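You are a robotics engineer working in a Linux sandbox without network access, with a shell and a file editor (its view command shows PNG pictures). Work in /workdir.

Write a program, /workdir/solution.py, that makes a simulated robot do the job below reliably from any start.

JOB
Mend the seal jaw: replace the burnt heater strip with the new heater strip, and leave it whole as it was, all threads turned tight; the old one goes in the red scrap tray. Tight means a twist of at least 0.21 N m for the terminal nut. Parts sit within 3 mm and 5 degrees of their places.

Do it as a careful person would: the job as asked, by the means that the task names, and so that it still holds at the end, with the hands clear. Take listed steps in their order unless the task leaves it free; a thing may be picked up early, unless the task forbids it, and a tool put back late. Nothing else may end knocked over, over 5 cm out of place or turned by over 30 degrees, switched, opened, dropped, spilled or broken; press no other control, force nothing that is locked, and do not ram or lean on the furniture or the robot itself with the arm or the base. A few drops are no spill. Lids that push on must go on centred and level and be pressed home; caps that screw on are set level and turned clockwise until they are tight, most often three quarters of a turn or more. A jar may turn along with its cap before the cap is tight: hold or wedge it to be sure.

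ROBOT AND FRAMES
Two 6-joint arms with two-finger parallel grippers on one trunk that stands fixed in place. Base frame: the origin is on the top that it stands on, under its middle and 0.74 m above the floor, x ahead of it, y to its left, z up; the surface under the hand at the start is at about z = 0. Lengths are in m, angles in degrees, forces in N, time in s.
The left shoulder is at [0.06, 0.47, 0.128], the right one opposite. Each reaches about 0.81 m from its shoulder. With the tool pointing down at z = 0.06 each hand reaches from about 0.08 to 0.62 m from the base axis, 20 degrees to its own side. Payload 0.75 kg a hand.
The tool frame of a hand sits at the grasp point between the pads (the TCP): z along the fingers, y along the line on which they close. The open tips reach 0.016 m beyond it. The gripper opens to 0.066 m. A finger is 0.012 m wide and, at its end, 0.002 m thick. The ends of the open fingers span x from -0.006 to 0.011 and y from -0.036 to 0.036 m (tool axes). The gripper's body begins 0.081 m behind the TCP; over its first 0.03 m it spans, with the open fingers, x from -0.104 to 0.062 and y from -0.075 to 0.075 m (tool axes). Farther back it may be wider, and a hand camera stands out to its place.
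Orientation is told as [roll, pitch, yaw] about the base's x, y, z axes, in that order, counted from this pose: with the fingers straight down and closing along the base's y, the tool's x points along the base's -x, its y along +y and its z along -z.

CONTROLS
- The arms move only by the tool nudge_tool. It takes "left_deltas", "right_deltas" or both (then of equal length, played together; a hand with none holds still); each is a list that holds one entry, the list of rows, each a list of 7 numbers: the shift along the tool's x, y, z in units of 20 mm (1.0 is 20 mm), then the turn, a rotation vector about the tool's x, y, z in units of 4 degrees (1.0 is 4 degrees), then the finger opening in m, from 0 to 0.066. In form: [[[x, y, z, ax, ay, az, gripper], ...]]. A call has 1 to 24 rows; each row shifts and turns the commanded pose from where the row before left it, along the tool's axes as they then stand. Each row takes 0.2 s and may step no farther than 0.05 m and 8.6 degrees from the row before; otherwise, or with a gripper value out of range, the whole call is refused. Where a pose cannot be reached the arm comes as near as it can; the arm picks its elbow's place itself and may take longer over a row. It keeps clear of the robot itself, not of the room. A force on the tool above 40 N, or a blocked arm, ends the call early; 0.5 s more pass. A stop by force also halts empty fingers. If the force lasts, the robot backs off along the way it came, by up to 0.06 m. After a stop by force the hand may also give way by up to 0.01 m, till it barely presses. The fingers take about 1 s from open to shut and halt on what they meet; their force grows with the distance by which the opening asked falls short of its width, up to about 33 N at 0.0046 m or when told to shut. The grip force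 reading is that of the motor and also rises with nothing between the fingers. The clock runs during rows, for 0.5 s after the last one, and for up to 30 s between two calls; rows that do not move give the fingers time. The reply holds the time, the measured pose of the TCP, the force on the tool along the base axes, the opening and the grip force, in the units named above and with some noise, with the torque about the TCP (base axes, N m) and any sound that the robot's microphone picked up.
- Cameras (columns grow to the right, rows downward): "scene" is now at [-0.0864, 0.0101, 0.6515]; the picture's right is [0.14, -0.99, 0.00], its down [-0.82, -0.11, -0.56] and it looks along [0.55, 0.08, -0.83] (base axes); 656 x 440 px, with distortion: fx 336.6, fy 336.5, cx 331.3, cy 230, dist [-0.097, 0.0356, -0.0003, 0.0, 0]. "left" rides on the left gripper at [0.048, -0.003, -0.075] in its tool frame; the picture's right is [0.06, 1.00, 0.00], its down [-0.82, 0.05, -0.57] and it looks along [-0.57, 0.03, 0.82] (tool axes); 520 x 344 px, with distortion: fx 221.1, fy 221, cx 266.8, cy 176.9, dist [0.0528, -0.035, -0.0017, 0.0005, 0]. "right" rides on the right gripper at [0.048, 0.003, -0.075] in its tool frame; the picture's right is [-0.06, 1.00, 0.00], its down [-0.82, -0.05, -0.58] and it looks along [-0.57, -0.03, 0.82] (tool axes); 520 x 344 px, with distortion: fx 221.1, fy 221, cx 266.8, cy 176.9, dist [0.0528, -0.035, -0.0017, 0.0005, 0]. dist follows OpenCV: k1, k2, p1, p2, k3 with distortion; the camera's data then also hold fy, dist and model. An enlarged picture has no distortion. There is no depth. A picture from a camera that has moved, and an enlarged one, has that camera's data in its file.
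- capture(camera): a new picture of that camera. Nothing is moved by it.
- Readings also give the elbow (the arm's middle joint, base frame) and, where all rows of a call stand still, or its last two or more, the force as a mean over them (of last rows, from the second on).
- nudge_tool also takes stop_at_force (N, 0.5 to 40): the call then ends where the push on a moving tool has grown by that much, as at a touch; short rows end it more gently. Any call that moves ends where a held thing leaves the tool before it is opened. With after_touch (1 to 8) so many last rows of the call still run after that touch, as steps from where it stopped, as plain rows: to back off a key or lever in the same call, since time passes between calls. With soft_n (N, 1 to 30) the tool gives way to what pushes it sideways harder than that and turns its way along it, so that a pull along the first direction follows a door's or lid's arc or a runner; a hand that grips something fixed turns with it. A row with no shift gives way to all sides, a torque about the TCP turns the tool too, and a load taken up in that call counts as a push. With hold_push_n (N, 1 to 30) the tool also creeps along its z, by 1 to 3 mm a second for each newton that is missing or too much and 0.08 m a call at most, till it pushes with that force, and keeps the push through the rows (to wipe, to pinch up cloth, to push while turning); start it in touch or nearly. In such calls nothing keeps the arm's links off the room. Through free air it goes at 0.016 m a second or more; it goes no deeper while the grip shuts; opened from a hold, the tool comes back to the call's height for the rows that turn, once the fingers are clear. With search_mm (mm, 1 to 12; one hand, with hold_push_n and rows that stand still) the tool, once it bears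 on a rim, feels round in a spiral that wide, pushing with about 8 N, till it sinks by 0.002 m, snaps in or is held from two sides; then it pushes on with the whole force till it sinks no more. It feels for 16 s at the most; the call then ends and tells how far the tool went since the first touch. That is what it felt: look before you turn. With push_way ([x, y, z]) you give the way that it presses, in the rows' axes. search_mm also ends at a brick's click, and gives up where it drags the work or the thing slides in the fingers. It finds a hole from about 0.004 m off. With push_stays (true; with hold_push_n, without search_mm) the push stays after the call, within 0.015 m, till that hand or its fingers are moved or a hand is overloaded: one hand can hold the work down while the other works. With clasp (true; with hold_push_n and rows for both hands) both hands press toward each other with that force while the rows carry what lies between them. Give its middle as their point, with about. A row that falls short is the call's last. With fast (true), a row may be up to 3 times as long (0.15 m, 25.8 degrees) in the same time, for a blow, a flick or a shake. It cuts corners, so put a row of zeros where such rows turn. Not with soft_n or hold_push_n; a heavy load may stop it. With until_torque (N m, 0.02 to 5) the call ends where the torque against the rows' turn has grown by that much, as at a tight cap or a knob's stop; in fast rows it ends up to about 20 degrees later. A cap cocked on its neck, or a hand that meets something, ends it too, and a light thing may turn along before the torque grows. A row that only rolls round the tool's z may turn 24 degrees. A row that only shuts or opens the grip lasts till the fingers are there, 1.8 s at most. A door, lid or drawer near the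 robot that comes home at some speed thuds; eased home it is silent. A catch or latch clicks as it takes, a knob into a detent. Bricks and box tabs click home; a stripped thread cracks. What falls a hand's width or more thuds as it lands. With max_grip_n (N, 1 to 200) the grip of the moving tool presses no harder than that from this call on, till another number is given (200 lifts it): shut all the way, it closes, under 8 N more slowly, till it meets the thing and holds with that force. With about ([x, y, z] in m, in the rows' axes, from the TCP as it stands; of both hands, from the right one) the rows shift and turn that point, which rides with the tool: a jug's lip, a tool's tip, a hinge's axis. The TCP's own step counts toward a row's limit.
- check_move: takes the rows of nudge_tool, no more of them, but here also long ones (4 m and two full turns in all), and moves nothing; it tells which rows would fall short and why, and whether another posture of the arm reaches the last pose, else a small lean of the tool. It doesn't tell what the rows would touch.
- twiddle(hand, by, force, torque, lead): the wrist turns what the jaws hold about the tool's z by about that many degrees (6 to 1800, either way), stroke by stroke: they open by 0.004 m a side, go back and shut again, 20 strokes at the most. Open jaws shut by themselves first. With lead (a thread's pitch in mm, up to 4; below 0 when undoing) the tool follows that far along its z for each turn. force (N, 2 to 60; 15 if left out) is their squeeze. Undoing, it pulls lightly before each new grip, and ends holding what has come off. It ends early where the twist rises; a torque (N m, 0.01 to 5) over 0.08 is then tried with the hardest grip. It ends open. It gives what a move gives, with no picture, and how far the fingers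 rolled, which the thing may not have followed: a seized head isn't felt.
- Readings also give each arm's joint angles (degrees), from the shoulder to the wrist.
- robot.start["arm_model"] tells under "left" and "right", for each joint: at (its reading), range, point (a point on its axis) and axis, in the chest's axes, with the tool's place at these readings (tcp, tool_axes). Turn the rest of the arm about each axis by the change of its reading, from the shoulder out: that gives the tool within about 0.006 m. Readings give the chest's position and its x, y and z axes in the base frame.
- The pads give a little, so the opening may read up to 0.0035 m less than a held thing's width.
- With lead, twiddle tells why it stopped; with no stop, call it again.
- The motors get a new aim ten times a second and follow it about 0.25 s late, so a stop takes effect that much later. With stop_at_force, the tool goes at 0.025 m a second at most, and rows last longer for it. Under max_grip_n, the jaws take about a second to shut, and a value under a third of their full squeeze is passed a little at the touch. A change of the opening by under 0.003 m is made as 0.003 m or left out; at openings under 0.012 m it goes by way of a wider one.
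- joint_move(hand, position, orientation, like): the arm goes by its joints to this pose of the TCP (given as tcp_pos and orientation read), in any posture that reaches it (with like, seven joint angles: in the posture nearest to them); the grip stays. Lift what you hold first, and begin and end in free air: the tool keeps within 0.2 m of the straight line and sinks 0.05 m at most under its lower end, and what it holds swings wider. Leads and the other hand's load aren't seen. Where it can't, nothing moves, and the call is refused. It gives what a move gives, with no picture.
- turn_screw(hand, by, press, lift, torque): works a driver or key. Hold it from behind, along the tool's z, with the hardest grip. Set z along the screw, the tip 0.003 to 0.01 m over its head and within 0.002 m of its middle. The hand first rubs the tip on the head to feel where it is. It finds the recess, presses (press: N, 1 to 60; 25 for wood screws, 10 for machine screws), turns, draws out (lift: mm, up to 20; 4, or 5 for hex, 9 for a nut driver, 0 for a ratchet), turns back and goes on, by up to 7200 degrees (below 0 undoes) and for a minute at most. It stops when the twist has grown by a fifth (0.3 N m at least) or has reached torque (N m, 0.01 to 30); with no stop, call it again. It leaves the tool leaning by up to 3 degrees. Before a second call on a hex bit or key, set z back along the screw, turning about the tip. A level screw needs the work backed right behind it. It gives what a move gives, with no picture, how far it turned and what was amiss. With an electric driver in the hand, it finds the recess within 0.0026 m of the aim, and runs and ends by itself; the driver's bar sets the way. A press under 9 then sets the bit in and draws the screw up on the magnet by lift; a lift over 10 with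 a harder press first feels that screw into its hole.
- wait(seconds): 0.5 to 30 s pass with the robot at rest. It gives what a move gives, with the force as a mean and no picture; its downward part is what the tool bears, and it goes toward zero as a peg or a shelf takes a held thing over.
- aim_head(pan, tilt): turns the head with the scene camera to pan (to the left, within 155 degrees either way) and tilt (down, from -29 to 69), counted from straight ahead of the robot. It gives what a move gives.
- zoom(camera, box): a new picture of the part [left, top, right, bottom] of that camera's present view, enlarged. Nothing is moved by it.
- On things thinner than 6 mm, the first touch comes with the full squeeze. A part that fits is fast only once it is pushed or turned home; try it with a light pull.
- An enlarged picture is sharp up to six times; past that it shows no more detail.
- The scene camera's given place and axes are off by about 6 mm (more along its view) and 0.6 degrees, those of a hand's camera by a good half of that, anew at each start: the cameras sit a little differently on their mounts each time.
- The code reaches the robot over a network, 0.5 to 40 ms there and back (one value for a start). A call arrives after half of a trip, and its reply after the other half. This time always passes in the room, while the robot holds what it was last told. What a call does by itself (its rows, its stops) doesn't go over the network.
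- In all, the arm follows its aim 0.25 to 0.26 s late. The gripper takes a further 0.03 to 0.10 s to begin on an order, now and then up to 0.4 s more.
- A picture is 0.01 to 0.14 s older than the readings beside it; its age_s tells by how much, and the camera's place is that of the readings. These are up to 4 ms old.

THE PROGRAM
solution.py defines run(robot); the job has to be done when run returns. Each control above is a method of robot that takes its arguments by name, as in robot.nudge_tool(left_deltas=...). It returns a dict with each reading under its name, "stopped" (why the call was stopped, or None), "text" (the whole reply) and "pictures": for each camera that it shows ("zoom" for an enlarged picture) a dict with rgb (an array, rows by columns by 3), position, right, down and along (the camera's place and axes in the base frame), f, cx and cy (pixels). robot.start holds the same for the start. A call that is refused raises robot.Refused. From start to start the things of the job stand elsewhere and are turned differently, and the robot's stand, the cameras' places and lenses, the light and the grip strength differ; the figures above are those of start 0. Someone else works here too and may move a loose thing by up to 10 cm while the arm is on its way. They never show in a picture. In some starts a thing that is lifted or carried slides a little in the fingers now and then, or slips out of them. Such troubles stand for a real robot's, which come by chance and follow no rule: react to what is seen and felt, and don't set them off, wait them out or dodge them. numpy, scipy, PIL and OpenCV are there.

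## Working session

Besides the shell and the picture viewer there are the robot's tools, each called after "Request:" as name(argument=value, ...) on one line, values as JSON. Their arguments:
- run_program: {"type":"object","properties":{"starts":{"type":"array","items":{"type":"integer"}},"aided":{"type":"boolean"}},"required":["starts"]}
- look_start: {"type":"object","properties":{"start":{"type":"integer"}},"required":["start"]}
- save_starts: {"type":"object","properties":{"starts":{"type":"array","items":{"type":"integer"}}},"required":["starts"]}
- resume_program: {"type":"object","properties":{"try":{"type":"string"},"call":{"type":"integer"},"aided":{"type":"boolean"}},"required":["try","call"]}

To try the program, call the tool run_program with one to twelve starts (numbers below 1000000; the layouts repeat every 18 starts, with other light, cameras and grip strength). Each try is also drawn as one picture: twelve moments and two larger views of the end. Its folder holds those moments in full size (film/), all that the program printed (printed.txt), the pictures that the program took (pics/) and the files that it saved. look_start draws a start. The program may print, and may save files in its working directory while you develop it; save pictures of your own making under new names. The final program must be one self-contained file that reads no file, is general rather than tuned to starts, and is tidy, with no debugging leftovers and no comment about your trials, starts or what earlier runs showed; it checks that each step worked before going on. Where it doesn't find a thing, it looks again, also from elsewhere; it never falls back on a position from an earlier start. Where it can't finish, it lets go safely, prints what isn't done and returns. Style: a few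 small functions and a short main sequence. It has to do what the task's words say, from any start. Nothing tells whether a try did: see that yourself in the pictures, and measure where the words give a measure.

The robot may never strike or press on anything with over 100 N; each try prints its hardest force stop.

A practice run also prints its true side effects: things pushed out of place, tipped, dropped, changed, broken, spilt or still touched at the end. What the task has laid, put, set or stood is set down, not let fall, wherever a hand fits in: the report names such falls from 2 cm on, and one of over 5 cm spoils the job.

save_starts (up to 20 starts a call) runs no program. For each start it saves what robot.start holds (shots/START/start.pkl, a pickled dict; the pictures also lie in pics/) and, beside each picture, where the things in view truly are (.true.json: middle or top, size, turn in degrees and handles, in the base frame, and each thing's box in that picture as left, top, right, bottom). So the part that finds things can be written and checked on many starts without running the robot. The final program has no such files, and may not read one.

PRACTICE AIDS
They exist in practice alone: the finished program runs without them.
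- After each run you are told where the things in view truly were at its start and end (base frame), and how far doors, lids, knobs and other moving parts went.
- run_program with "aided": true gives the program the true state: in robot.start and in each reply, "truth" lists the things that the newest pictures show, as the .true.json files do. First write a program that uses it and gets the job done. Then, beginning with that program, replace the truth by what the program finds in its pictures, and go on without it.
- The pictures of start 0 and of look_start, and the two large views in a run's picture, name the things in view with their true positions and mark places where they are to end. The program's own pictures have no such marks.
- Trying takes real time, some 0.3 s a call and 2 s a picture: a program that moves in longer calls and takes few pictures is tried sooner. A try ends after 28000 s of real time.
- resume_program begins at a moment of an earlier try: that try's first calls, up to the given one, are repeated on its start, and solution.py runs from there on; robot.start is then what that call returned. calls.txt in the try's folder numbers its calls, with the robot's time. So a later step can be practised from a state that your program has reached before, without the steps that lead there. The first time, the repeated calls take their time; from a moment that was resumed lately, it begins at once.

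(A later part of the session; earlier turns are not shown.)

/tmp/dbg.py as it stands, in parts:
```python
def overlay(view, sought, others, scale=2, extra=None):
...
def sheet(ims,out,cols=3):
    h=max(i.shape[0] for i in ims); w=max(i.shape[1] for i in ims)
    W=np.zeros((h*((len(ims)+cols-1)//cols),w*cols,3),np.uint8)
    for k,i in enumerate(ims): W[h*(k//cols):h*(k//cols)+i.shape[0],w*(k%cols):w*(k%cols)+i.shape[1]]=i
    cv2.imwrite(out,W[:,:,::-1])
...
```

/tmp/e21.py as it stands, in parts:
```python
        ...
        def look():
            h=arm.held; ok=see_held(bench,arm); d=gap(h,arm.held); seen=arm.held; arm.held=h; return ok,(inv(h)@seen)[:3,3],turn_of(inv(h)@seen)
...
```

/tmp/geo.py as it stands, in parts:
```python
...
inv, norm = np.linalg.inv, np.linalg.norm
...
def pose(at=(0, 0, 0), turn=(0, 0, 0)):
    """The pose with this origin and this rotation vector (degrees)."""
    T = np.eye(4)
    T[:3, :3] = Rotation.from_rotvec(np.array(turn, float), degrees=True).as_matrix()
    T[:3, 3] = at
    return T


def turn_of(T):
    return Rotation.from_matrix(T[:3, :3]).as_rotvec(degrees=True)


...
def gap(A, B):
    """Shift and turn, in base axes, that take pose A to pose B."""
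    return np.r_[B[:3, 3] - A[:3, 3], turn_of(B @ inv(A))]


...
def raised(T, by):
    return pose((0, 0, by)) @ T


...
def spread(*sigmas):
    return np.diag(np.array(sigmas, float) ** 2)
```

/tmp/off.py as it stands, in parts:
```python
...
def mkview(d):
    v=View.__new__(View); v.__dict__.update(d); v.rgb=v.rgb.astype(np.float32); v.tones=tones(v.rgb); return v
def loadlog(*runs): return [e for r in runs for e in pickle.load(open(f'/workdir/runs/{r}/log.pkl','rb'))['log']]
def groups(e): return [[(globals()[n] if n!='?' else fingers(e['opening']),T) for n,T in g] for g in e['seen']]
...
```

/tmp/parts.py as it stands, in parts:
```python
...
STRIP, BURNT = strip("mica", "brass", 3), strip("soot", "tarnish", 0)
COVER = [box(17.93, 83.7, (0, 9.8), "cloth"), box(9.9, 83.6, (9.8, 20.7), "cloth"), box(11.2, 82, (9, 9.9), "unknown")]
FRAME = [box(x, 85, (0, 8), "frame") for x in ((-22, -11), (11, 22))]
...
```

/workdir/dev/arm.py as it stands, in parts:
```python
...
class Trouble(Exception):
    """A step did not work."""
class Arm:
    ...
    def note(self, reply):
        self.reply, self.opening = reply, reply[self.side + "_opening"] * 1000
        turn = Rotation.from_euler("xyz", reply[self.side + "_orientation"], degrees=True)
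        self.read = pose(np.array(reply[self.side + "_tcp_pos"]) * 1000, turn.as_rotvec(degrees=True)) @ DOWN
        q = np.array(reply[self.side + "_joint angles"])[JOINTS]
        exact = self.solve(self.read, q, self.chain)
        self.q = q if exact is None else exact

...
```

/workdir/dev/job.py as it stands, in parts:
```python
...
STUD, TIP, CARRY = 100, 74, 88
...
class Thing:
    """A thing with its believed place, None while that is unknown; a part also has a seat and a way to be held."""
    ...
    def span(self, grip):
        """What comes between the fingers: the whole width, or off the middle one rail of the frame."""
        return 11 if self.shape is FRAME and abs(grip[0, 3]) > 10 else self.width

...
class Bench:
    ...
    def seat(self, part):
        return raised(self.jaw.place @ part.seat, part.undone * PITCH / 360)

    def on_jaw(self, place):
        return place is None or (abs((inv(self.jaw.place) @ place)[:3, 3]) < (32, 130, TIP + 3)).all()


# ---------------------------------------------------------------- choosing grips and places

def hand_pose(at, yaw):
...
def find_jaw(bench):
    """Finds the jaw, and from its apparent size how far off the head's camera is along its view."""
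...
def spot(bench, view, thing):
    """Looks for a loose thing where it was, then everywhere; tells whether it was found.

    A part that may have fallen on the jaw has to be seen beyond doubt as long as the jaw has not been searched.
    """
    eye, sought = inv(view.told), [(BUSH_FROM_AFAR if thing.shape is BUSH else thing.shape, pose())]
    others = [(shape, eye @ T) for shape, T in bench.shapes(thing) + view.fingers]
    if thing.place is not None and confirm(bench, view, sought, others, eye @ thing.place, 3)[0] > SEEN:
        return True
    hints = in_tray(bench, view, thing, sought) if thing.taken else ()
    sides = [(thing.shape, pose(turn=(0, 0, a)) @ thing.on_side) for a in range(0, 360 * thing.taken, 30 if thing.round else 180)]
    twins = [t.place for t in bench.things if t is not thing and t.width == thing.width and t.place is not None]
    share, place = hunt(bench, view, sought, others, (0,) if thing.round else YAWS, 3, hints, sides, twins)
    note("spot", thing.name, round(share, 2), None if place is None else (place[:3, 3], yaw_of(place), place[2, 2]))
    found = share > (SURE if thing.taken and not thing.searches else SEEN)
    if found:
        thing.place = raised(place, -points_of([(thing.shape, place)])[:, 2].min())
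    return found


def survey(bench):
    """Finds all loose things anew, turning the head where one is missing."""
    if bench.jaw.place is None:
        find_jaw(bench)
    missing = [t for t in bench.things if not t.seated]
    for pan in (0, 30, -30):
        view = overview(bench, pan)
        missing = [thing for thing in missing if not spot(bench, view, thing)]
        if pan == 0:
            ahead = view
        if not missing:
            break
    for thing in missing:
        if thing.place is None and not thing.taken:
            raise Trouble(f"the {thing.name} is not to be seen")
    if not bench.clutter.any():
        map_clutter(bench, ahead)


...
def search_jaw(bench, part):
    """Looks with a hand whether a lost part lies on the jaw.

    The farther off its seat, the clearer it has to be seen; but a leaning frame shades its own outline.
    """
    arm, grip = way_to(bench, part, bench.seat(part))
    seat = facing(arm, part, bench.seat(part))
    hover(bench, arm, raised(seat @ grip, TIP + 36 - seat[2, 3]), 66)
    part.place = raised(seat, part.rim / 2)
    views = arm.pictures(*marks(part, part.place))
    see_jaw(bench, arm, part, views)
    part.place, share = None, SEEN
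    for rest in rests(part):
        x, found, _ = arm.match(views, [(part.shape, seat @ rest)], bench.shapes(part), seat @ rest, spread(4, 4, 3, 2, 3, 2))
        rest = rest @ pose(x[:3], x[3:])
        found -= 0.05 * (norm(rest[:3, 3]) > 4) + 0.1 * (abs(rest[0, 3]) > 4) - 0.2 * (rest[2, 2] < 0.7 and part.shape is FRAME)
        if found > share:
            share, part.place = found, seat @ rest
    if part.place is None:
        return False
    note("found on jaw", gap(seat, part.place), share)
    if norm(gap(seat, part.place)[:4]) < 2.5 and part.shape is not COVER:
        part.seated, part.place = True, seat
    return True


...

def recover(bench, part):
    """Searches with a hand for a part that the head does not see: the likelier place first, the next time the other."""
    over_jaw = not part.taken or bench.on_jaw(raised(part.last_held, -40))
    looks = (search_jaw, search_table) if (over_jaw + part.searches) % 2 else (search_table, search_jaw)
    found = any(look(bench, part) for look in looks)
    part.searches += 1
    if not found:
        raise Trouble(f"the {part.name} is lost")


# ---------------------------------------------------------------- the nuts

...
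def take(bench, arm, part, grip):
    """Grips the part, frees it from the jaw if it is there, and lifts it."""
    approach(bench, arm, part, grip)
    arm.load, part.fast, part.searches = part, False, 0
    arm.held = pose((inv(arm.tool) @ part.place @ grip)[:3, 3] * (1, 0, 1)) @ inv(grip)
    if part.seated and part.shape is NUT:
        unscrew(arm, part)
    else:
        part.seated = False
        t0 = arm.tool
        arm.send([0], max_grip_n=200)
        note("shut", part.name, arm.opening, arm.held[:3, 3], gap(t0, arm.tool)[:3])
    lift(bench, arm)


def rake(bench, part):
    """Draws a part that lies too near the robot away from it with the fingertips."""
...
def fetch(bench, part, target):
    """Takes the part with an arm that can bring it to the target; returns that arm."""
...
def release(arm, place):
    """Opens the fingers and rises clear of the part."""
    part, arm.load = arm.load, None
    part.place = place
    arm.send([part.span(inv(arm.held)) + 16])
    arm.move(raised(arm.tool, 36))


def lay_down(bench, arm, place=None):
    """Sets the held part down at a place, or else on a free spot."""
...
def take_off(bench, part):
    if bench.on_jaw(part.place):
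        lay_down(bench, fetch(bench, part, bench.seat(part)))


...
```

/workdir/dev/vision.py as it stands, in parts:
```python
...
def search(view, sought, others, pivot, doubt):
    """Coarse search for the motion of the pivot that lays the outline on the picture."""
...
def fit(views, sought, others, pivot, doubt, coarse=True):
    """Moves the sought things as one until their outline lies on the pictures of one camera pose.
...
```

View /tmp/m.png

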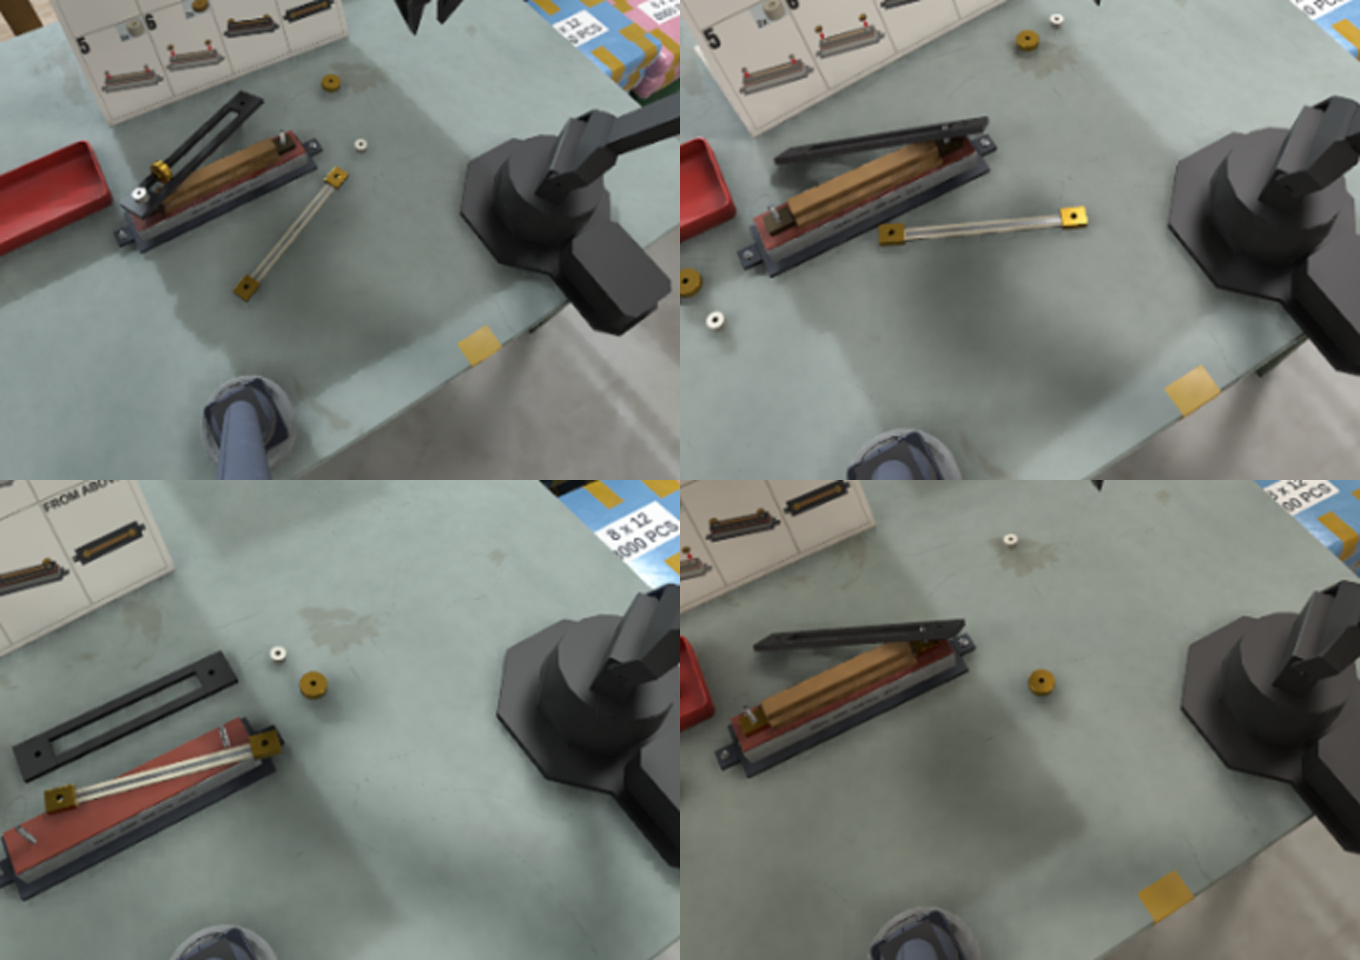

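```bash
cd /workdir; awk '/^!! 57/,/TROUBLE 237/' runs/062_start261/notes.txt | cut -c1-250 | head -75; grep -B12 "^!! 57" runs/062_start261/notes.txt | cut -c1-200
```

```text
!! 57 ['time: 123.3', "left joints allow a turn about the tool's z of: [310.0, -40.0]", 'stopped in row 4 (left hand): the held thing left the tool; the commanded pose is now the measured one']
SLIP left nut from [309.61   3.39  71.93] at [310.8    4.94  89.68] now [('terminal nut', [0.3, 0.0, 0.079], -106.0, 0), ('terminal nut', [0.3, -0.2, 0.073], -90.0, 0)]
TROUBLE 62 the left nut is not in the fingers
  [67] t=131.9 TRAY share 0.96 x [-0.23 -0.15  0.78  0.13 -0.26 -0.16] sd [1.27 0.88 1.55 0.37 0.34 0.29]
  [68] t=131.9 STRIP share 0.97 x [-0.08 -0.06 -0.09 -0.05  0.02 -0.  ] sd [0.57 0.72 1.82 0.39 0.49 0.15]
  [69] t=131.9 NUT share 0.63 x [-4.54  0.01  0.04  0.    0.   -0.01] sd [1.84 0.31 2.47 0.5  0.5  2.46]
  [70] t=131.9 NUT share 0.00 x [-1.31  0.85 -0.02 -0.   -0.   -0.01] sd [2.39 1.95 2.19 0.5  0.5  2.5 ]
  [71] t=131.9 NUT share 0.00 x [ 0.23  2.65 -0.02 -0.    0.   -0.01] sd [2.29 1.96 2.19 0.5  0.5  2.5 ]
  [72] t=131.9 NUT share 0.09 x [-2.64 -1.24  0.01  0.   -0.    0.02] sd [0.86 1.71 2.63 0.5  0.5  2.49]
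  [73] t=131.9 NUT share 0.01 x [ 2.38 11.91  0.15 -0.02  0.01 -0.02] sd [0.94 0.76 2.96 0.5  0.5  2.49]
  [74] t=131.9 NUT share 0.00 x [-0.47  0.28 -0.   -0.   -0.   -0.  ] sd [2.21 1.9  2.25 0.5  0.5  2.5 ]
spot left nut 0.79 (array([369.65,   1.08,  15.08]), np.float64(169.07440212944405), np.float64(2.2204460492503128e-16))
  [77] t=157.6 NUT share 0.00 x [ 2.67 -0.14  0.04 -0.    0.01 -0.  ] sd [4.03 2.98 2.34 0.5  0.5  2.5 ]
  [78] t=157.6 NUT share 0.69 x [-4.62 -1.14  0.04 -0.01  0.01  0.02] sd [1.86 0.42 2.46 0.5  0.5  2.46]
spot left nut 0.95 (array([367.23,  -0.  ,  15.17]), np.float64(167.76017412443122), np.float64(2.2204460492503128e-16))
== 78 t=157.6 take_off left nut [('terminal nut', [0.3, 0.0, 0.079], -106.0, 0), ('terminal nut', [0.3, -0.2, 0.073], -90.0, 0)]
fetch left bush left [ -0.  -0. -90.]
  [81] t=170.1 BASE+BURNT+COVER+FRAME+B share 0.81 x [ 0.47 -0.19 -0.02  0.09 -0.13 -0.03] sd [0.17 0.09 0.39 0.12 0.2  0.07]
  [84] t=172.6 BASE+BURNT+COVER+FRAME+B share 0.79 x [-0.38 -0.19  0.41  0.01  0.11 -0.02] sd [0.12 0.09 0.31 0.11 0.14 0.06]
shut left bush 24.6 [-0.55  0.   17.22] [0.29 0.6  0.31]
!! 87 ['time: 178.1', "left joints allow a turn about the tool's z of: [140.0, -200.0]", 'stops so far: 1, the hardest at 46 N', 'stopped in row 5 (left hand): the force on the tool passed its limit at 46 N (the readings are from after the stop); the
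TROUBLE 88 the left arm was stopped on its way
!! 89 ['time: 180.1', "left joints allow a turn about the tool's z of: [140.0, -200.0]", 'stops so far: 2, the hardest at 46 N', 'stopped in row 4 (left hand): the force on the tool passed its limit at 46 N (the readings are from after the stop); the
!! 91 ['time: 182.0', "left joints allow a turn about the tool's z of: [140.0, -200.0]", 'stops so far: 3, the hardest at 46 N', 'stopped in row 4 (left hand): the force on the tool passed its limit at 46 N (the readings are from after the stop); the
!! 93 ['time: 184.0', "left joints allow a turn about the tool's z of: [140.0, -200.0]", 'stops so far: 4, the hardest at 48 N', 'stopped in row 4 (left hand): the force on the tool passed its limit at 48 N (the readings are from after the stop); the
  [101] t=194.6 TRAY share 0.96 x [-0.3   0.07  0.57  0.02 -0.25 -0.13] sd [1.25 0.86 1.52 0.36 0.34 0.29]
  [102] t=194.6 STRIP share 0.97 x [-0.03  0.05 -0.2  -0.06  0.04  0.01] sd [0.57 0.72 1.82 0.39 0.49 0.15]
  [103] t=194.6 BUSH_FROM_AFAR share 0.48 x [-2.33 -2.61  0.05 -0.01 -0.02 -0.04] sd [2.06 0.35 2.27 0.5  0.5  2.47]
  [104] t=194.6 BUSH_FROM_AFAR share 0.00 x [-2.04 -7.94 -0.    0.02 -0.01 -0.  ] sd [2.22 1.18 2.34 0.5  0.5  2.5 ]
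  [105] t=194.6 BUSH_FROM_AFAR share 0.16 x [ 2.18 -7.88  0.09  0.02  0.01 -0.02] sd [1.6  0.37 2.61 0.5  0.5  2.48]
  [106] t=194.6 BUSH_FROM_AFAR share 0.00 x [  2.52 -11.7    0.06   0.02   0.01  -0.05] sd [0.51 0.51 2.93 0.5  0.5  2.48]
  [107] t=194.6 BUSH_FROM_AFAR share 0.00 x [ 6.05 -5.62  0.09  0.01  0.01  0.01] sd [0.52 1.48 2.67 0.5  0.5  2.48]
  [108] t=194.6 BUSH_FROM_AFAR share 0.20 x [ 14.04 -10.97   0.26   0.02   0.03  -0.1 ] sd [0.44 1.61 2.6  0.5  0.5  2.45]
  [109] t=194.6 BUSH_FROM_AFAR share 0.02 x [-0.57 -4.36 -0.    0.01  0.    0.02] sd [1.56 0.91 2.57 0.5  0.5  2.49]
  [110] t=194.6 BUSH_FROM_AFAR share 0.00 x [-4.07 -7.62  0.07  0.01 -0.01 -0.02] sd [0.65 1.54 2.67 0.5  0.5  2.49]
spot left bush 0.48 (array([  0.26, -34.28,   9.01]), np.float64(-106.34068649583774), np.float64(2.2204460492503128e-16))
  [111] t=194.6 NUT share 0.64 x [-4.54  0.06  0.05  0.    0.01  0.01] sd [1.84 0.32 2.47 0.5  0.5  2.46]
  [112] t=194.6 NUT share 0.00 x [-0.3  -1.95  0.01  0.   -0.   -0.  ] sd [2.61 2.54 2.18 0.5  0.5  2.5 ]
  [113] t=194.6 NUT share 0.00 x [ 0.17 -1.16  0.01  0.    0.   -0.  ] sd [2.72 4.18 2.19 0.5  0.5  2.5 ]
  [114] t=194.6 NUT share 0.02 x [-8.27  1.18 -0.01 -0.   -0.01 -0.  ] sd [1.01 2.   2.3  0.5  0.5  2.48]
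  [115] t=194.6 NUT share 0.06 x [-0.69 -1.18  0.03  0.   -0.   -0.01] sd [0.87 1.7  2.63 0.5  0.5  2.49]
  [116] t=194.6 NUT share 0.07 x [-9.22 -0.62 -0.04 -0.   -0.01  0.01] sd [1.09 1.85 2.38 0.5  0.5  2.49]
spot left nut 0.79 (array([369.49,   0.91,  15.08]), np.float64(167.54931219912137), np.float64(2.2204460492503128e-16))
  [119] t=248.6 BUSH_FROM_AFAR share 0.11 x [ 8.81 -3.02  0.12  0.    0.01  0.02] sd [2.05 0.47 2.32 0.5  0.5  2.49]
  [120] t=248.6 BUSH_FROM_AFAR share 0.46 x [-8.68 -7.52 -0.06  0.01 -0.01  0.01] sd [1.59 0.25 2.54 0.5  0.5  2.47]
  [121] t=248.6 BUSH_FROM_AFAR share 0.19 x [ -0.31 -17.76   0.17   0.03   0.    -0.05] sd [1.62 0.31 2.6  0.5  0.5  2.47]
  [122] t=248.6 BUSH_FROM_AFAR share 0.00 x [ 3.04 -0.41  0.06 -0.    0.    0.01] sd [0.54 0.63 2.91 0.5  0.5  2.48]
  [123] t=248.6 BUSH_FROM_AFAR share 0.02 x [-0.75 -0.33  0.01  0.   -0.   -0.01] sd [1.56 1.05 2.54 0.5  0.5  2.49]
  [124] t=248.6 BUSH_FROM_AFAR share 0.68 x [-10.05 -10.05  -0.02   0.01  -0.04  -0.02] sd [1.75 1.1  2.26 0.5  0.5  2.46]
spot left bush 0.81 (array([390.9 , 333.42,   9.17]), np.float64(-109.51869424013863), np.float64(2.2204460492503126e-16))
  [125] t=248.6 NUT share 0.04 x [-7.16  3.84  0.   -0.01 -0.02 -0.  ] sd [2.05 0.74 2.33 0.5  0.5  2.49]
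  [126] t=248.6 NUT share 0.61 x [-4.71 -0.13 -0.   -0.01 -0.   -0.01] sd [1.85 0.41 2.46 0.5  0.5  2.46]
spot left nut 0.95 (array([367.26,  -0.16,  15.16]), np.float64(167.1567226038048), np.float64(2.220446049250313e-16))
== 126 t=248.6 take_off left bush [('ceramic bush', [0.3, 0.0, 0.06], -90.0, 0), ('ceramic bush', [0.3, -0.2, 0.06], -90.0, 0)]
fetch right nut right [ 0. -0. 90.]
  [129] t=284.0 BASE+BURNT+COVER+FRAME+B share 0.93 x [-5.78 -9.14 -0.85 -2.07 -0.9   2.09] sd [0.07 0.12 0.28 0.13 0.08 0.08]
  [132] t=286.8 BASE+BURNT+COVER+FRAME+B share 0.96 x [-0.22  0.28 -0.14 -0.1  -0.04  0.05] sd [0.06 0.08 0.19 0.1  0.07 0.06]
stroke 164 28.9 [ 0.07  0.6  17.53] 0.04
stroke 328 27.8 [-0.03  1.3  17.89] -0.05
stroke 493 28.9 [ 0.06  0.81 17.92] -0.01
stroke 657 27.8 [ 0.06  0.81 18.58] -0.09
stroke 821 28.8 [-0.04  0.72 18.63] 0.06
stroke 985 27.9 [ 0.24 -0.07 18.85] -0.06
stroke 1150 28.8 [-0.07  0.72 19.1 ] 0.04
stroke 1314 28.5 [ 0.04  1.12 19.27] -0.05
stroke 1478 28.3 [-0.18  0.42 19.39] -0.02
stroke 1642 28.8 [ 0.02  0.93 19.95] -0.09
stroke 1807 27.9 [-0.1   0.53 19.98] 0.02
stroke 1971 29.0 [ 0.01  0.24 20.03] -0.03
stroke 2136 27.7 [ 0.11  0.64 20.18] -0.08
pull [-0.18 -0.96  3.54 -0.59  0.3   0.14]
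back [-0.15 -1.07  3.37 -0.3   0.11 -0.17]
stroke 2300 29.0 [-0.11 -0.74 22.72] -0.07
pull free [-0.81  0.35 12.33  0.12 -0.08  0.28]
lift [ 0.32  0.2   0.21  0.1  -0.   -0.01] 29.0
stroke 493 27.9 [-0.61 -2.23 19.81] -0.01
stroke 657 28.4 [-0.34 -1.02 19.47] -0.05
stroke 822 28.9 [-0.42 -1.33 20.03] -0.01
stroke 986 27.7 [-0.52 -0.92 18.78] -0.05
stroke 1150 29.0 [-0.41 -1.33 20.51] -0.05
stroke 1314 27.8 [-0.22 -0.73 20.46] -0.04
stroke 1478 28.8 [-0.22 -0.83 20.3 ] 0.0
stroke 1643 27.9 [-0.5  -1.64 20.62] -0.06
stroke 1807 28.2 [-0.71 -1.44 19.97] -0.01
stroke 1971 28.8 [-0.13 -0.43 19.53] -0.03
stroke 2135 27.7 [-0.61 -1.54 19.65] -0.04
pull free [ 0.71  1.29  5.75  0.5   0.27 -0.07]
!! 57 ['time: 123.3', "left joints allow a turn about the tool's z of: [310.0, -40.0]", 'stopped in row 4 (left hand): the held thing left the tool; the commanded pose is now the measured one']
```

```bash
cd /workdir; for d in runs/0*; do grep -H "^SLIP" $d/notes.txt 2>/dev/null; done | sed 's/runs\///; s/\/notes.txt:SLIP//' | cut -c1-215; ls runs/*/notes.txt | wc -l; grep -l "The seal jaw\|Not done" runs/*/printed.txt | wc -l
```

```text
025_start15 left nut from [302.96  50.76  71.93] at [303.8   48.94  89.69] now [('terminal nut', [0.3, 0.05, 0.079], 91.0, 0), ('terminal nut', [0.3, -0.15, 0.073], -90.0, 0)]
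025_start16 burnt strip from [ 250.09 -100.73   36.  ] at [ 249.99 -101.78   96.5 ] now [('new heater strip', [0.301, -0.313, 0.005], -173.0, 0), ('burnt heater strip', [0.244, -0.101, 0.062], -86.0, 13)]
027_start16 burnt strip from [ 250.09 -100.73   36.  ] at [250.23 -99.6   65.09] now [('new heater strip', [0.301, -0.313, 0.005], -173.0, 0), ('burnt heater strip', [0.249, -0.099, 0.041], -90.0, 0)]
028_start3 left nut from [205.14   0.73  72.39] at [203.79   0.13  84.1 ] now [('terminal nut', [0.2, 0.0, 0.079], 59.0, 0), ('terminal nut', [0.2, -0.2, 0.073], -90.0, 0)]
030_start23 new strip from [ 207.67 -284.98    0.  ] at [ 207.66 -282.93   43.52] now [('new heater strip', [0.208, -0.281, 0.005], -167.0, 0), ('burnt heater strip', [0.36, 0.332, 0.009], -89.0, 0)]
030_start27 frame from [ 292.31 -100.39   81.81] at [ 329.77 -303.15   89.62] now [('clamp frame', [0.394, -0.262, 0.013], -102.0, 176)]
035_start108 right nut from [153.07 -47.87  72.  ] at [129.32 -45.43  74.57] now [('terminal nut', [0.13, 0.328, 0.008], -60.0, 0), ('terminal nut', [0.15, -0.05, 0.079], -30.0, 0)]
035_start111 frame from [204.53 -92.56  77.47] at [205.15 -92.22  88.21] now [('clamp frame', [0.2, -0.1, 0.05], -90.0, 0)]
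035_start111 cover from [204.95 -93.08  36.  ] at [205.31 -92.11  82.79] now [('seal cover', [0.202, -0.1, 0.047], -90.0, 0)]
035_start111 new strip from [ 218.92 -284.88    0.  ] at [ 219.27 -284.1    77.97] now [('new heater strip', [0.221, -0.299, 0.011], 44.0, 90), ('burnt heater strip', [0.309, 0.183, 0.009], -89.0, 0)]
035_start115 burnt strip from [401.26 280.23  74.91] at [200.2  250.84  48.5 ] now [('new heater strip', [0.282, -0.257, 0.005], -158.0, 0), ('burnt heater strip', [0.206, 0.251, 0.005], -150.0, 0)]
047_start130 new strip from [238.2  -42.31  85.17] at [239.65 -41.01  76.56] now [('new heater strip', [0.249, -0.05, 0.041], -90.0, 0), ('burnt heater strip', [0.36, 0.228, 0.009], -90.0, 0)]
047_start135 frame from [ 389.76 -170.52    0.  ] at [ 389.83 -170.73   85.62] now [('clamp frame', [0.405, -0.164, 0.004], -89.0, 0)]
047_start140 new strip from [ 180.83 -272.37    0.  ] at [ 180.94 -272.58   79.19] now [('new heater strip', [0.183, -0.286, 0.005], 1.0, 0), ('burnt heater strip', [0.312, 0.286, 0.009], -90.0, 0)]
048_start140 new strip from [ 180.17 -272.35    0.  ] at [ 181.05 -272.49   79.71] now [('new heater strip', [0.184, -0.285, 0.005], -4.0, 0), ('burnt heater strip', [0.312, 0.286, 0.009], -90.0, 0)]
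049_start140 new strip from [ 179.91 -272.2     0.  ] at [ 179.98 -270.69   49.33] now [('new heater strip', [0.184, -0.282, 0.005], -3.0, 0), ('burnt heater strip', [0.312, 0.286, 0.009], -90.0, 0)]
054_start180 new strip from [ 150.79 -250.28    0.  ] at [ 151.63 -251.21   85.12] now [('new heater strip', [0.148, -0.25, 0.005], -115.0, 0)]
054_start180 cover from [445.67 294.04   0.  ] at [276.94 293.49  90.27] now [('seal cover', [0.338, 0.291, 0.011], -94.0, 0)]
054_start198 left nut from [148.22 152.72  65.67] at [126.83 149.39  65.32] now [('terminal nut', [0.15, 0.15, 0.073], -29.0, 0), ('terminal nut', [0.15, -0.05, 0.073], 11.0, 0)]
057_start246 right nut from [197.23 -48.18  72.39] at [ 237.35 -158.66   91.83] now [('terminal nut', [0.198, 0.27, 0.008], -104.0, 0), ('terminal nut', [0.296, -0.133, 0.008], -165.0, 0)]
057_start249 frame from [ 395.97 -167.39    0.  ] at [ 304.15 -111.04   88.61] now [('clamp frame', [0.406, -0.162, 0.004], -101.0, 180)]
057_start249 frame from [ 401.73 -161.12    0.  ] at [301.37 -92.82  87.87] now [('clamp frame', [0.427, -0.172, 0.004], -98.0, 0)]
057_start250 burnt strip from [255.84 -95.23  83.65] at [326.2  188.72  89.42] now [('new heater strip', [0.301, -0.313, 0.005], -173.0, 0), ('burnt heater strip', [0.286, 0.183, 0.005], -91.0, 0)]
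057_start253 burnt strip from [320.32 180.87  73.27] at [321.03 185.81  29.69] now [('new heater strip', [0.222, -0.28, 0.005], 163.0, 0), ('burnt heater strip', [0.312, 0.185, 0.009], -90.0, 0)]
057_start255 frame from [194.27 -99.73  81.19] at [193.48 -99.85  89.74] now [('clamp frame', [0.189, -0.099, 0.067], -90.0, 63)]
062_start261 left nut from [309.61   3.39  71.93] at [310.8    4.94  89.68] now [('terminal nut', [0.3, 0.0, 0.079], -106.0, 0), ('terminal nut', [0.3, -0.2, 0.073], -90.0, 0)]
062_start261 frame from [307.14 -91.59  81.35] at [ 419.04 -121.64   57.14] now [('clamp frame', [0.344, -0.09, 0.055], -64.0, 12)]
062_start263 burnt strip from [239.82  57.01  41.79] at [240.7   57.53  49.09] now [('new heater strip', [0.424, -0.29, 0.005], -125.0, 0), ('burnt heater strip', [0.25, 0.05, 0.041], -90.0, 0)]
062_start266 new strip from [ 179.12 -280.03    0.  ] at [ 181.63 -195.45   88.85] now [('new heater strip', [0.182, -0.229, 0.016], 16.0, 6), ('burnt heater strip', [0.31, 0.285, 0.009], -90.0, 0)]
062_start267 frame from [298.43 -61.86  40.93] at [296.9  -61.04  57.5 ] now [('clamp frame', [0.347, -0.087, 0.043], -124.0, 39)]
133
106
```

```bash
cd /workdir; cat dev/off.py dev/t60.py; python3 - <<'E'
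p='/workdir/dev/job.py'; s=open(p).read()
def rep(a,b):
    global s
    assert s.count(a)==1,a
    s=s.replace(a,b)
rep('''    def on_jaw(self, place):
        return place is None or (abs((inv(self.jaw.place) @ place)[:3, 3]) < (32, 130, TIP + 3)).all()
''','''    def on_jaw(self, place):
        return place is None or (abs((inv(self.jaw.place) @ place)[:3, 3]) < (32, 130, TIP + 3)).all()

    def lost_over_jaw(self, part):
        return part.place is None and part.taken and self.on_jaw(raised(part.last_held, -40))
''')
rep('''    """Finds all loose things anew, turning the head where one is missing."""
    if bench.jaw.place is None:
        find_jaw(bench)
    missing = [t for t in bench.things if not t.seated]
''','''    """Finds all loose things anew, turning the head where one is missing.

    From the head, a part on the jaw looks like one behind it: there a hand searches first, and every other time.
    """
    if bench.jaw.place is None:
        find_jaw(bench)
    missing = [t for t in bench.things if not t.seated and (t.searches % 2 or not bench.lost_over_jaw(t))]
''')
rep('''    A part that may have fallen on the jaw has to be seen beyond doubt as long as the jaw has not been searched.
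''','''    A fallen part has to be seen beyond doubt at the first search.
''')
rep(s[s.index('def recover(bench, part):'):s.index('# ---------------------------------------------------------------- the nuts')],'''def recover(bench, part):
    """Searches with a hand for a lost part: in the likelier place first, later on in the other."""
    jaw_first = ((not part.taken or bench.lost_over_jaw(part)) + part.searches // 2) % 2
    return any(look(bench, part) for look in ((search_jaw, search_table) if jaw_first else (search_table, search_jaw)))


''')
rep('''    if part.place is None:
        recover(bench, part)
    arm, grip''','''    found = part.place is not None or recover(bench, part)
    part.searches += 1
    if not found:
        raise Trouble(f"the {part.name} is lost")
    arm, grip''')
rep('''    if bench.on_jaw(part.place):
        lay_down(bench, fetch(bench, part, bench.seat(part)))
''','''    lay_down(bench, fetch(bench, part, bench.seat(part)))
''')
rep('''        note("shut", part.name, arm.opening, arm.held[:3, 3], gap(t0, arm.tool)[:3])
''','''        note("shut", part.name, arm.opening, arm.held[:3, 3], gap(t0, arm.tool)[:3])
        if arm.opening > part.span(grip) + 4:
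            release(arm, None)
            raise Trouble(f"something wider than the {part.name} came between the fingers")
''')
open(p,'w').write(s)
E
grep -h "^shut" runs/0[4-6]*/notes.txt | awk '{n=$2; v=$3; if (v !~ /^[0-9]/) {n=$2" "$3; v=$4}; if(!(n in mx)||v+0>mx[n])mx[n]=v+0; if(!(n in mn)||v+0<mn[n])mn[n]=v+0} END{for(k in mx)print k,mn[k],mx[k]}'; grep -h "^shut" runs/0[4-6]*/notes.txt | grep -E "strip (1[5-9]|[2-9][0-9])|cover (2[1-9]|[3-9][0-9])|bush (19|[2-9][0-9])|frame (4[5-9]|[5-9][0-9])|nut (3[1-9])" | head
```

```text
import pickle,sys
for f in 'geo shapes parts vision arm job dbg'.split(): exec(open(f'/workdir/dev/{f}.py').read())
def mkview(d):
    v=View.__new__(View); v.__dict__.update(d); v.rgb=v.rgb.astype(np.float32); v.tones=tones(v.rgb); return v
def loadlog(*runs): return [e for r in runs for e in pickle.load(open(f'/workdir/runs/{r}/log.pkl','rb'))['log']]
def groups(e): return [[(globals()[n] if n!='?' else fingers(e['opening']),T) for n,T in g] for g in e['seen']]
def mkarm(k,side):
    class R: start=pickle.load(open(f'/workdir/shots/{k}/start.pkl','rb'))
    return Arm(R,side)
import sys,re
exec(open('/workdir/dev/off.py').read())
import time
class P: pass
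for run in sys.argv[1:]:
    L=loadlog(run); calls=sorted({e['call'] for e in L if sum(f['call']==e['call'] for f in L)>=3 and e['side']})
    for c in calls:
        E=[e for e in L if e['call']==c]; e=E[1]; name=e['seen'][0][0][0]
        if name in('NUT','BUSH') or len(E)<5: continue
        part={'FRAME':Thing('frame',FRAME,44,17,(0,0,46)),'COVER':Thing('cover',COVER,19.4,28,(0,0,36)),'STRIP':Thing('s',STRIP,14,16,(0,0,36)),'BURNT':Thing('b',BURNT,14,16,(0,0,36))}[name]
        views=[mkview(v) for v in e['views']]; others=groups(e)[1]; seat=e['pivot']; out=[]; t=time.time()
        for k,rest in enumerate(rests(part)):
            x,f,_=fit(views,[(part.shape,seat@rest)],others,seat@rest,spread(4,4,3,2,3,2))
            r=rest@pose(x[:3],x[3:]); out.append((f-0.05*(norm(r[:3,3])>4)-0.1*(abs(r[0,3])>4)+0.25*(r[2,2]<0.7 and name=="FRAME"),f,k,r))
        out.sort(key=lambda o:-o[0])
        print(run,c,name,'old',np.array([q["share"] for q in E[1:]]),f'{time.time()-t:.0f}s')
        for s_,f,k,r in out[:2]: print('    ',round(s_,2),round(f,2),k,r[:3,3].round(),turn_of(r).round())
left nut 27.7 29.3
left bush 16 24.6
right nut 27.7 29.5
frame 35.3 43.4
burnt strip 13.1 13.3
cover 19 19.7
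right bush 16 17.3
new strip 12.9 13.3
shut left bush 24.6 [-0.55  0.   17.22] [0.29 0.6  0.31]
```

```bash
cd /workdir; cat > dev/t62.py <<'E'
exec(open('/workdir/dev/off.py').read())
import time
def searches(run):
    L=loadlog(run); calls=sorted({e['call'] for e in L if sum(f['call']==e['call'] for f in L)>=5 and e['side']})
    for c in calls:
        E=[e for e in L if e['call']==c]; e=E[1]; name=e['seen'][0][0][0]
        if name in('NUT','BUSH'): continue
        part={'FRAME':Thing('frame',FRAME,44,17,(0,0,46)),'COVER':Thing('cover',COVER,19.4,28,(0,0,36)),'STRIP':Thing('s',STRIP,14,16,(0,0,36)),'BURNT':Thing('b',BURNT,14,16,(0,0,36))}[name]
        yield c,part,[mkview(v) for v in e['views']],groups(e)[1],e['pivot'],e
if __name__=='__main__':
  ims=[]
  for run in ('062_start265','062_start267','062_start266'):
    n=0
    for c,part,views,others,seat,e in searches(run):
        if part.shape is COVER or part.shape is BURNT: continue
        n+=1
        if n>1: break
        out=[]; t=time.time()
        if part.shape is FRAME:
            H=[(pose((40*a,36*b,-6),(0,0,30*a*b))@pose(turn=(12*b,0,0))@pose(turn=(0,38*a*r,0)),spread(5,6,4,3,6,4)) for a in(-1,1) for b in(-1,1) for r in(1,-1)]
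        else: H=[(pose((0,y,0),(0,0,a)),spread(10,20,1,1,2,6)) for y in(-30,30) for a in(-10,10)]
        for k,(rest,d) in enumerate(H):
            x,f,_=fit(views,[(part.shape,seat@rest)],others,seat@rest,d); out.append((f,k,rest@pose(x[:3],x[3:])))
        out.sort(key=lambda o:-o[0]); print(run,c,part.name,f'{time.time()-t:.0f}s')
        for f,k,r in out[:3]: print('   ',round(f,2),k,r[:3,3].round(),turn_of(r).round())
        ims+=[overlay(v,[(part.shape,seat@out[0][2])],others,1) for v in views[:3]]
  sheet(ims,'/tmp/m.jpg',3)
E
python3 dev/t62.py
```

```text
062_start265 237 frame 3s
    0.84 4 [ 38. -36. -10.] [ -3.  40. -32.]
    0.1 3 [-46.  39.  -2.] [ 20.  38. -23.]
    0.09 5 [ 36. -38.  -9.] [-22. -28. -24.]
062_start267 483 frame 3s
    0.7 4 [ 40. -37.  -9.] [ -2.  39. -33.]
    0.09 6 [41. 36. -7.] [-1. 45. 34.]
    0.07 7 [34. 39. -6.] [ 23. -32.  19.]
062_start266 513 s 2s
    0.97 1 [  1. -35.  -0.] [ -0.  -0. -13.]
    0.97 0 [  1. -35.  -0.] [ -0.   0. -13.]
    0.56 3 [ 7. -9. -0.] [  0.  -0. -13.]
```

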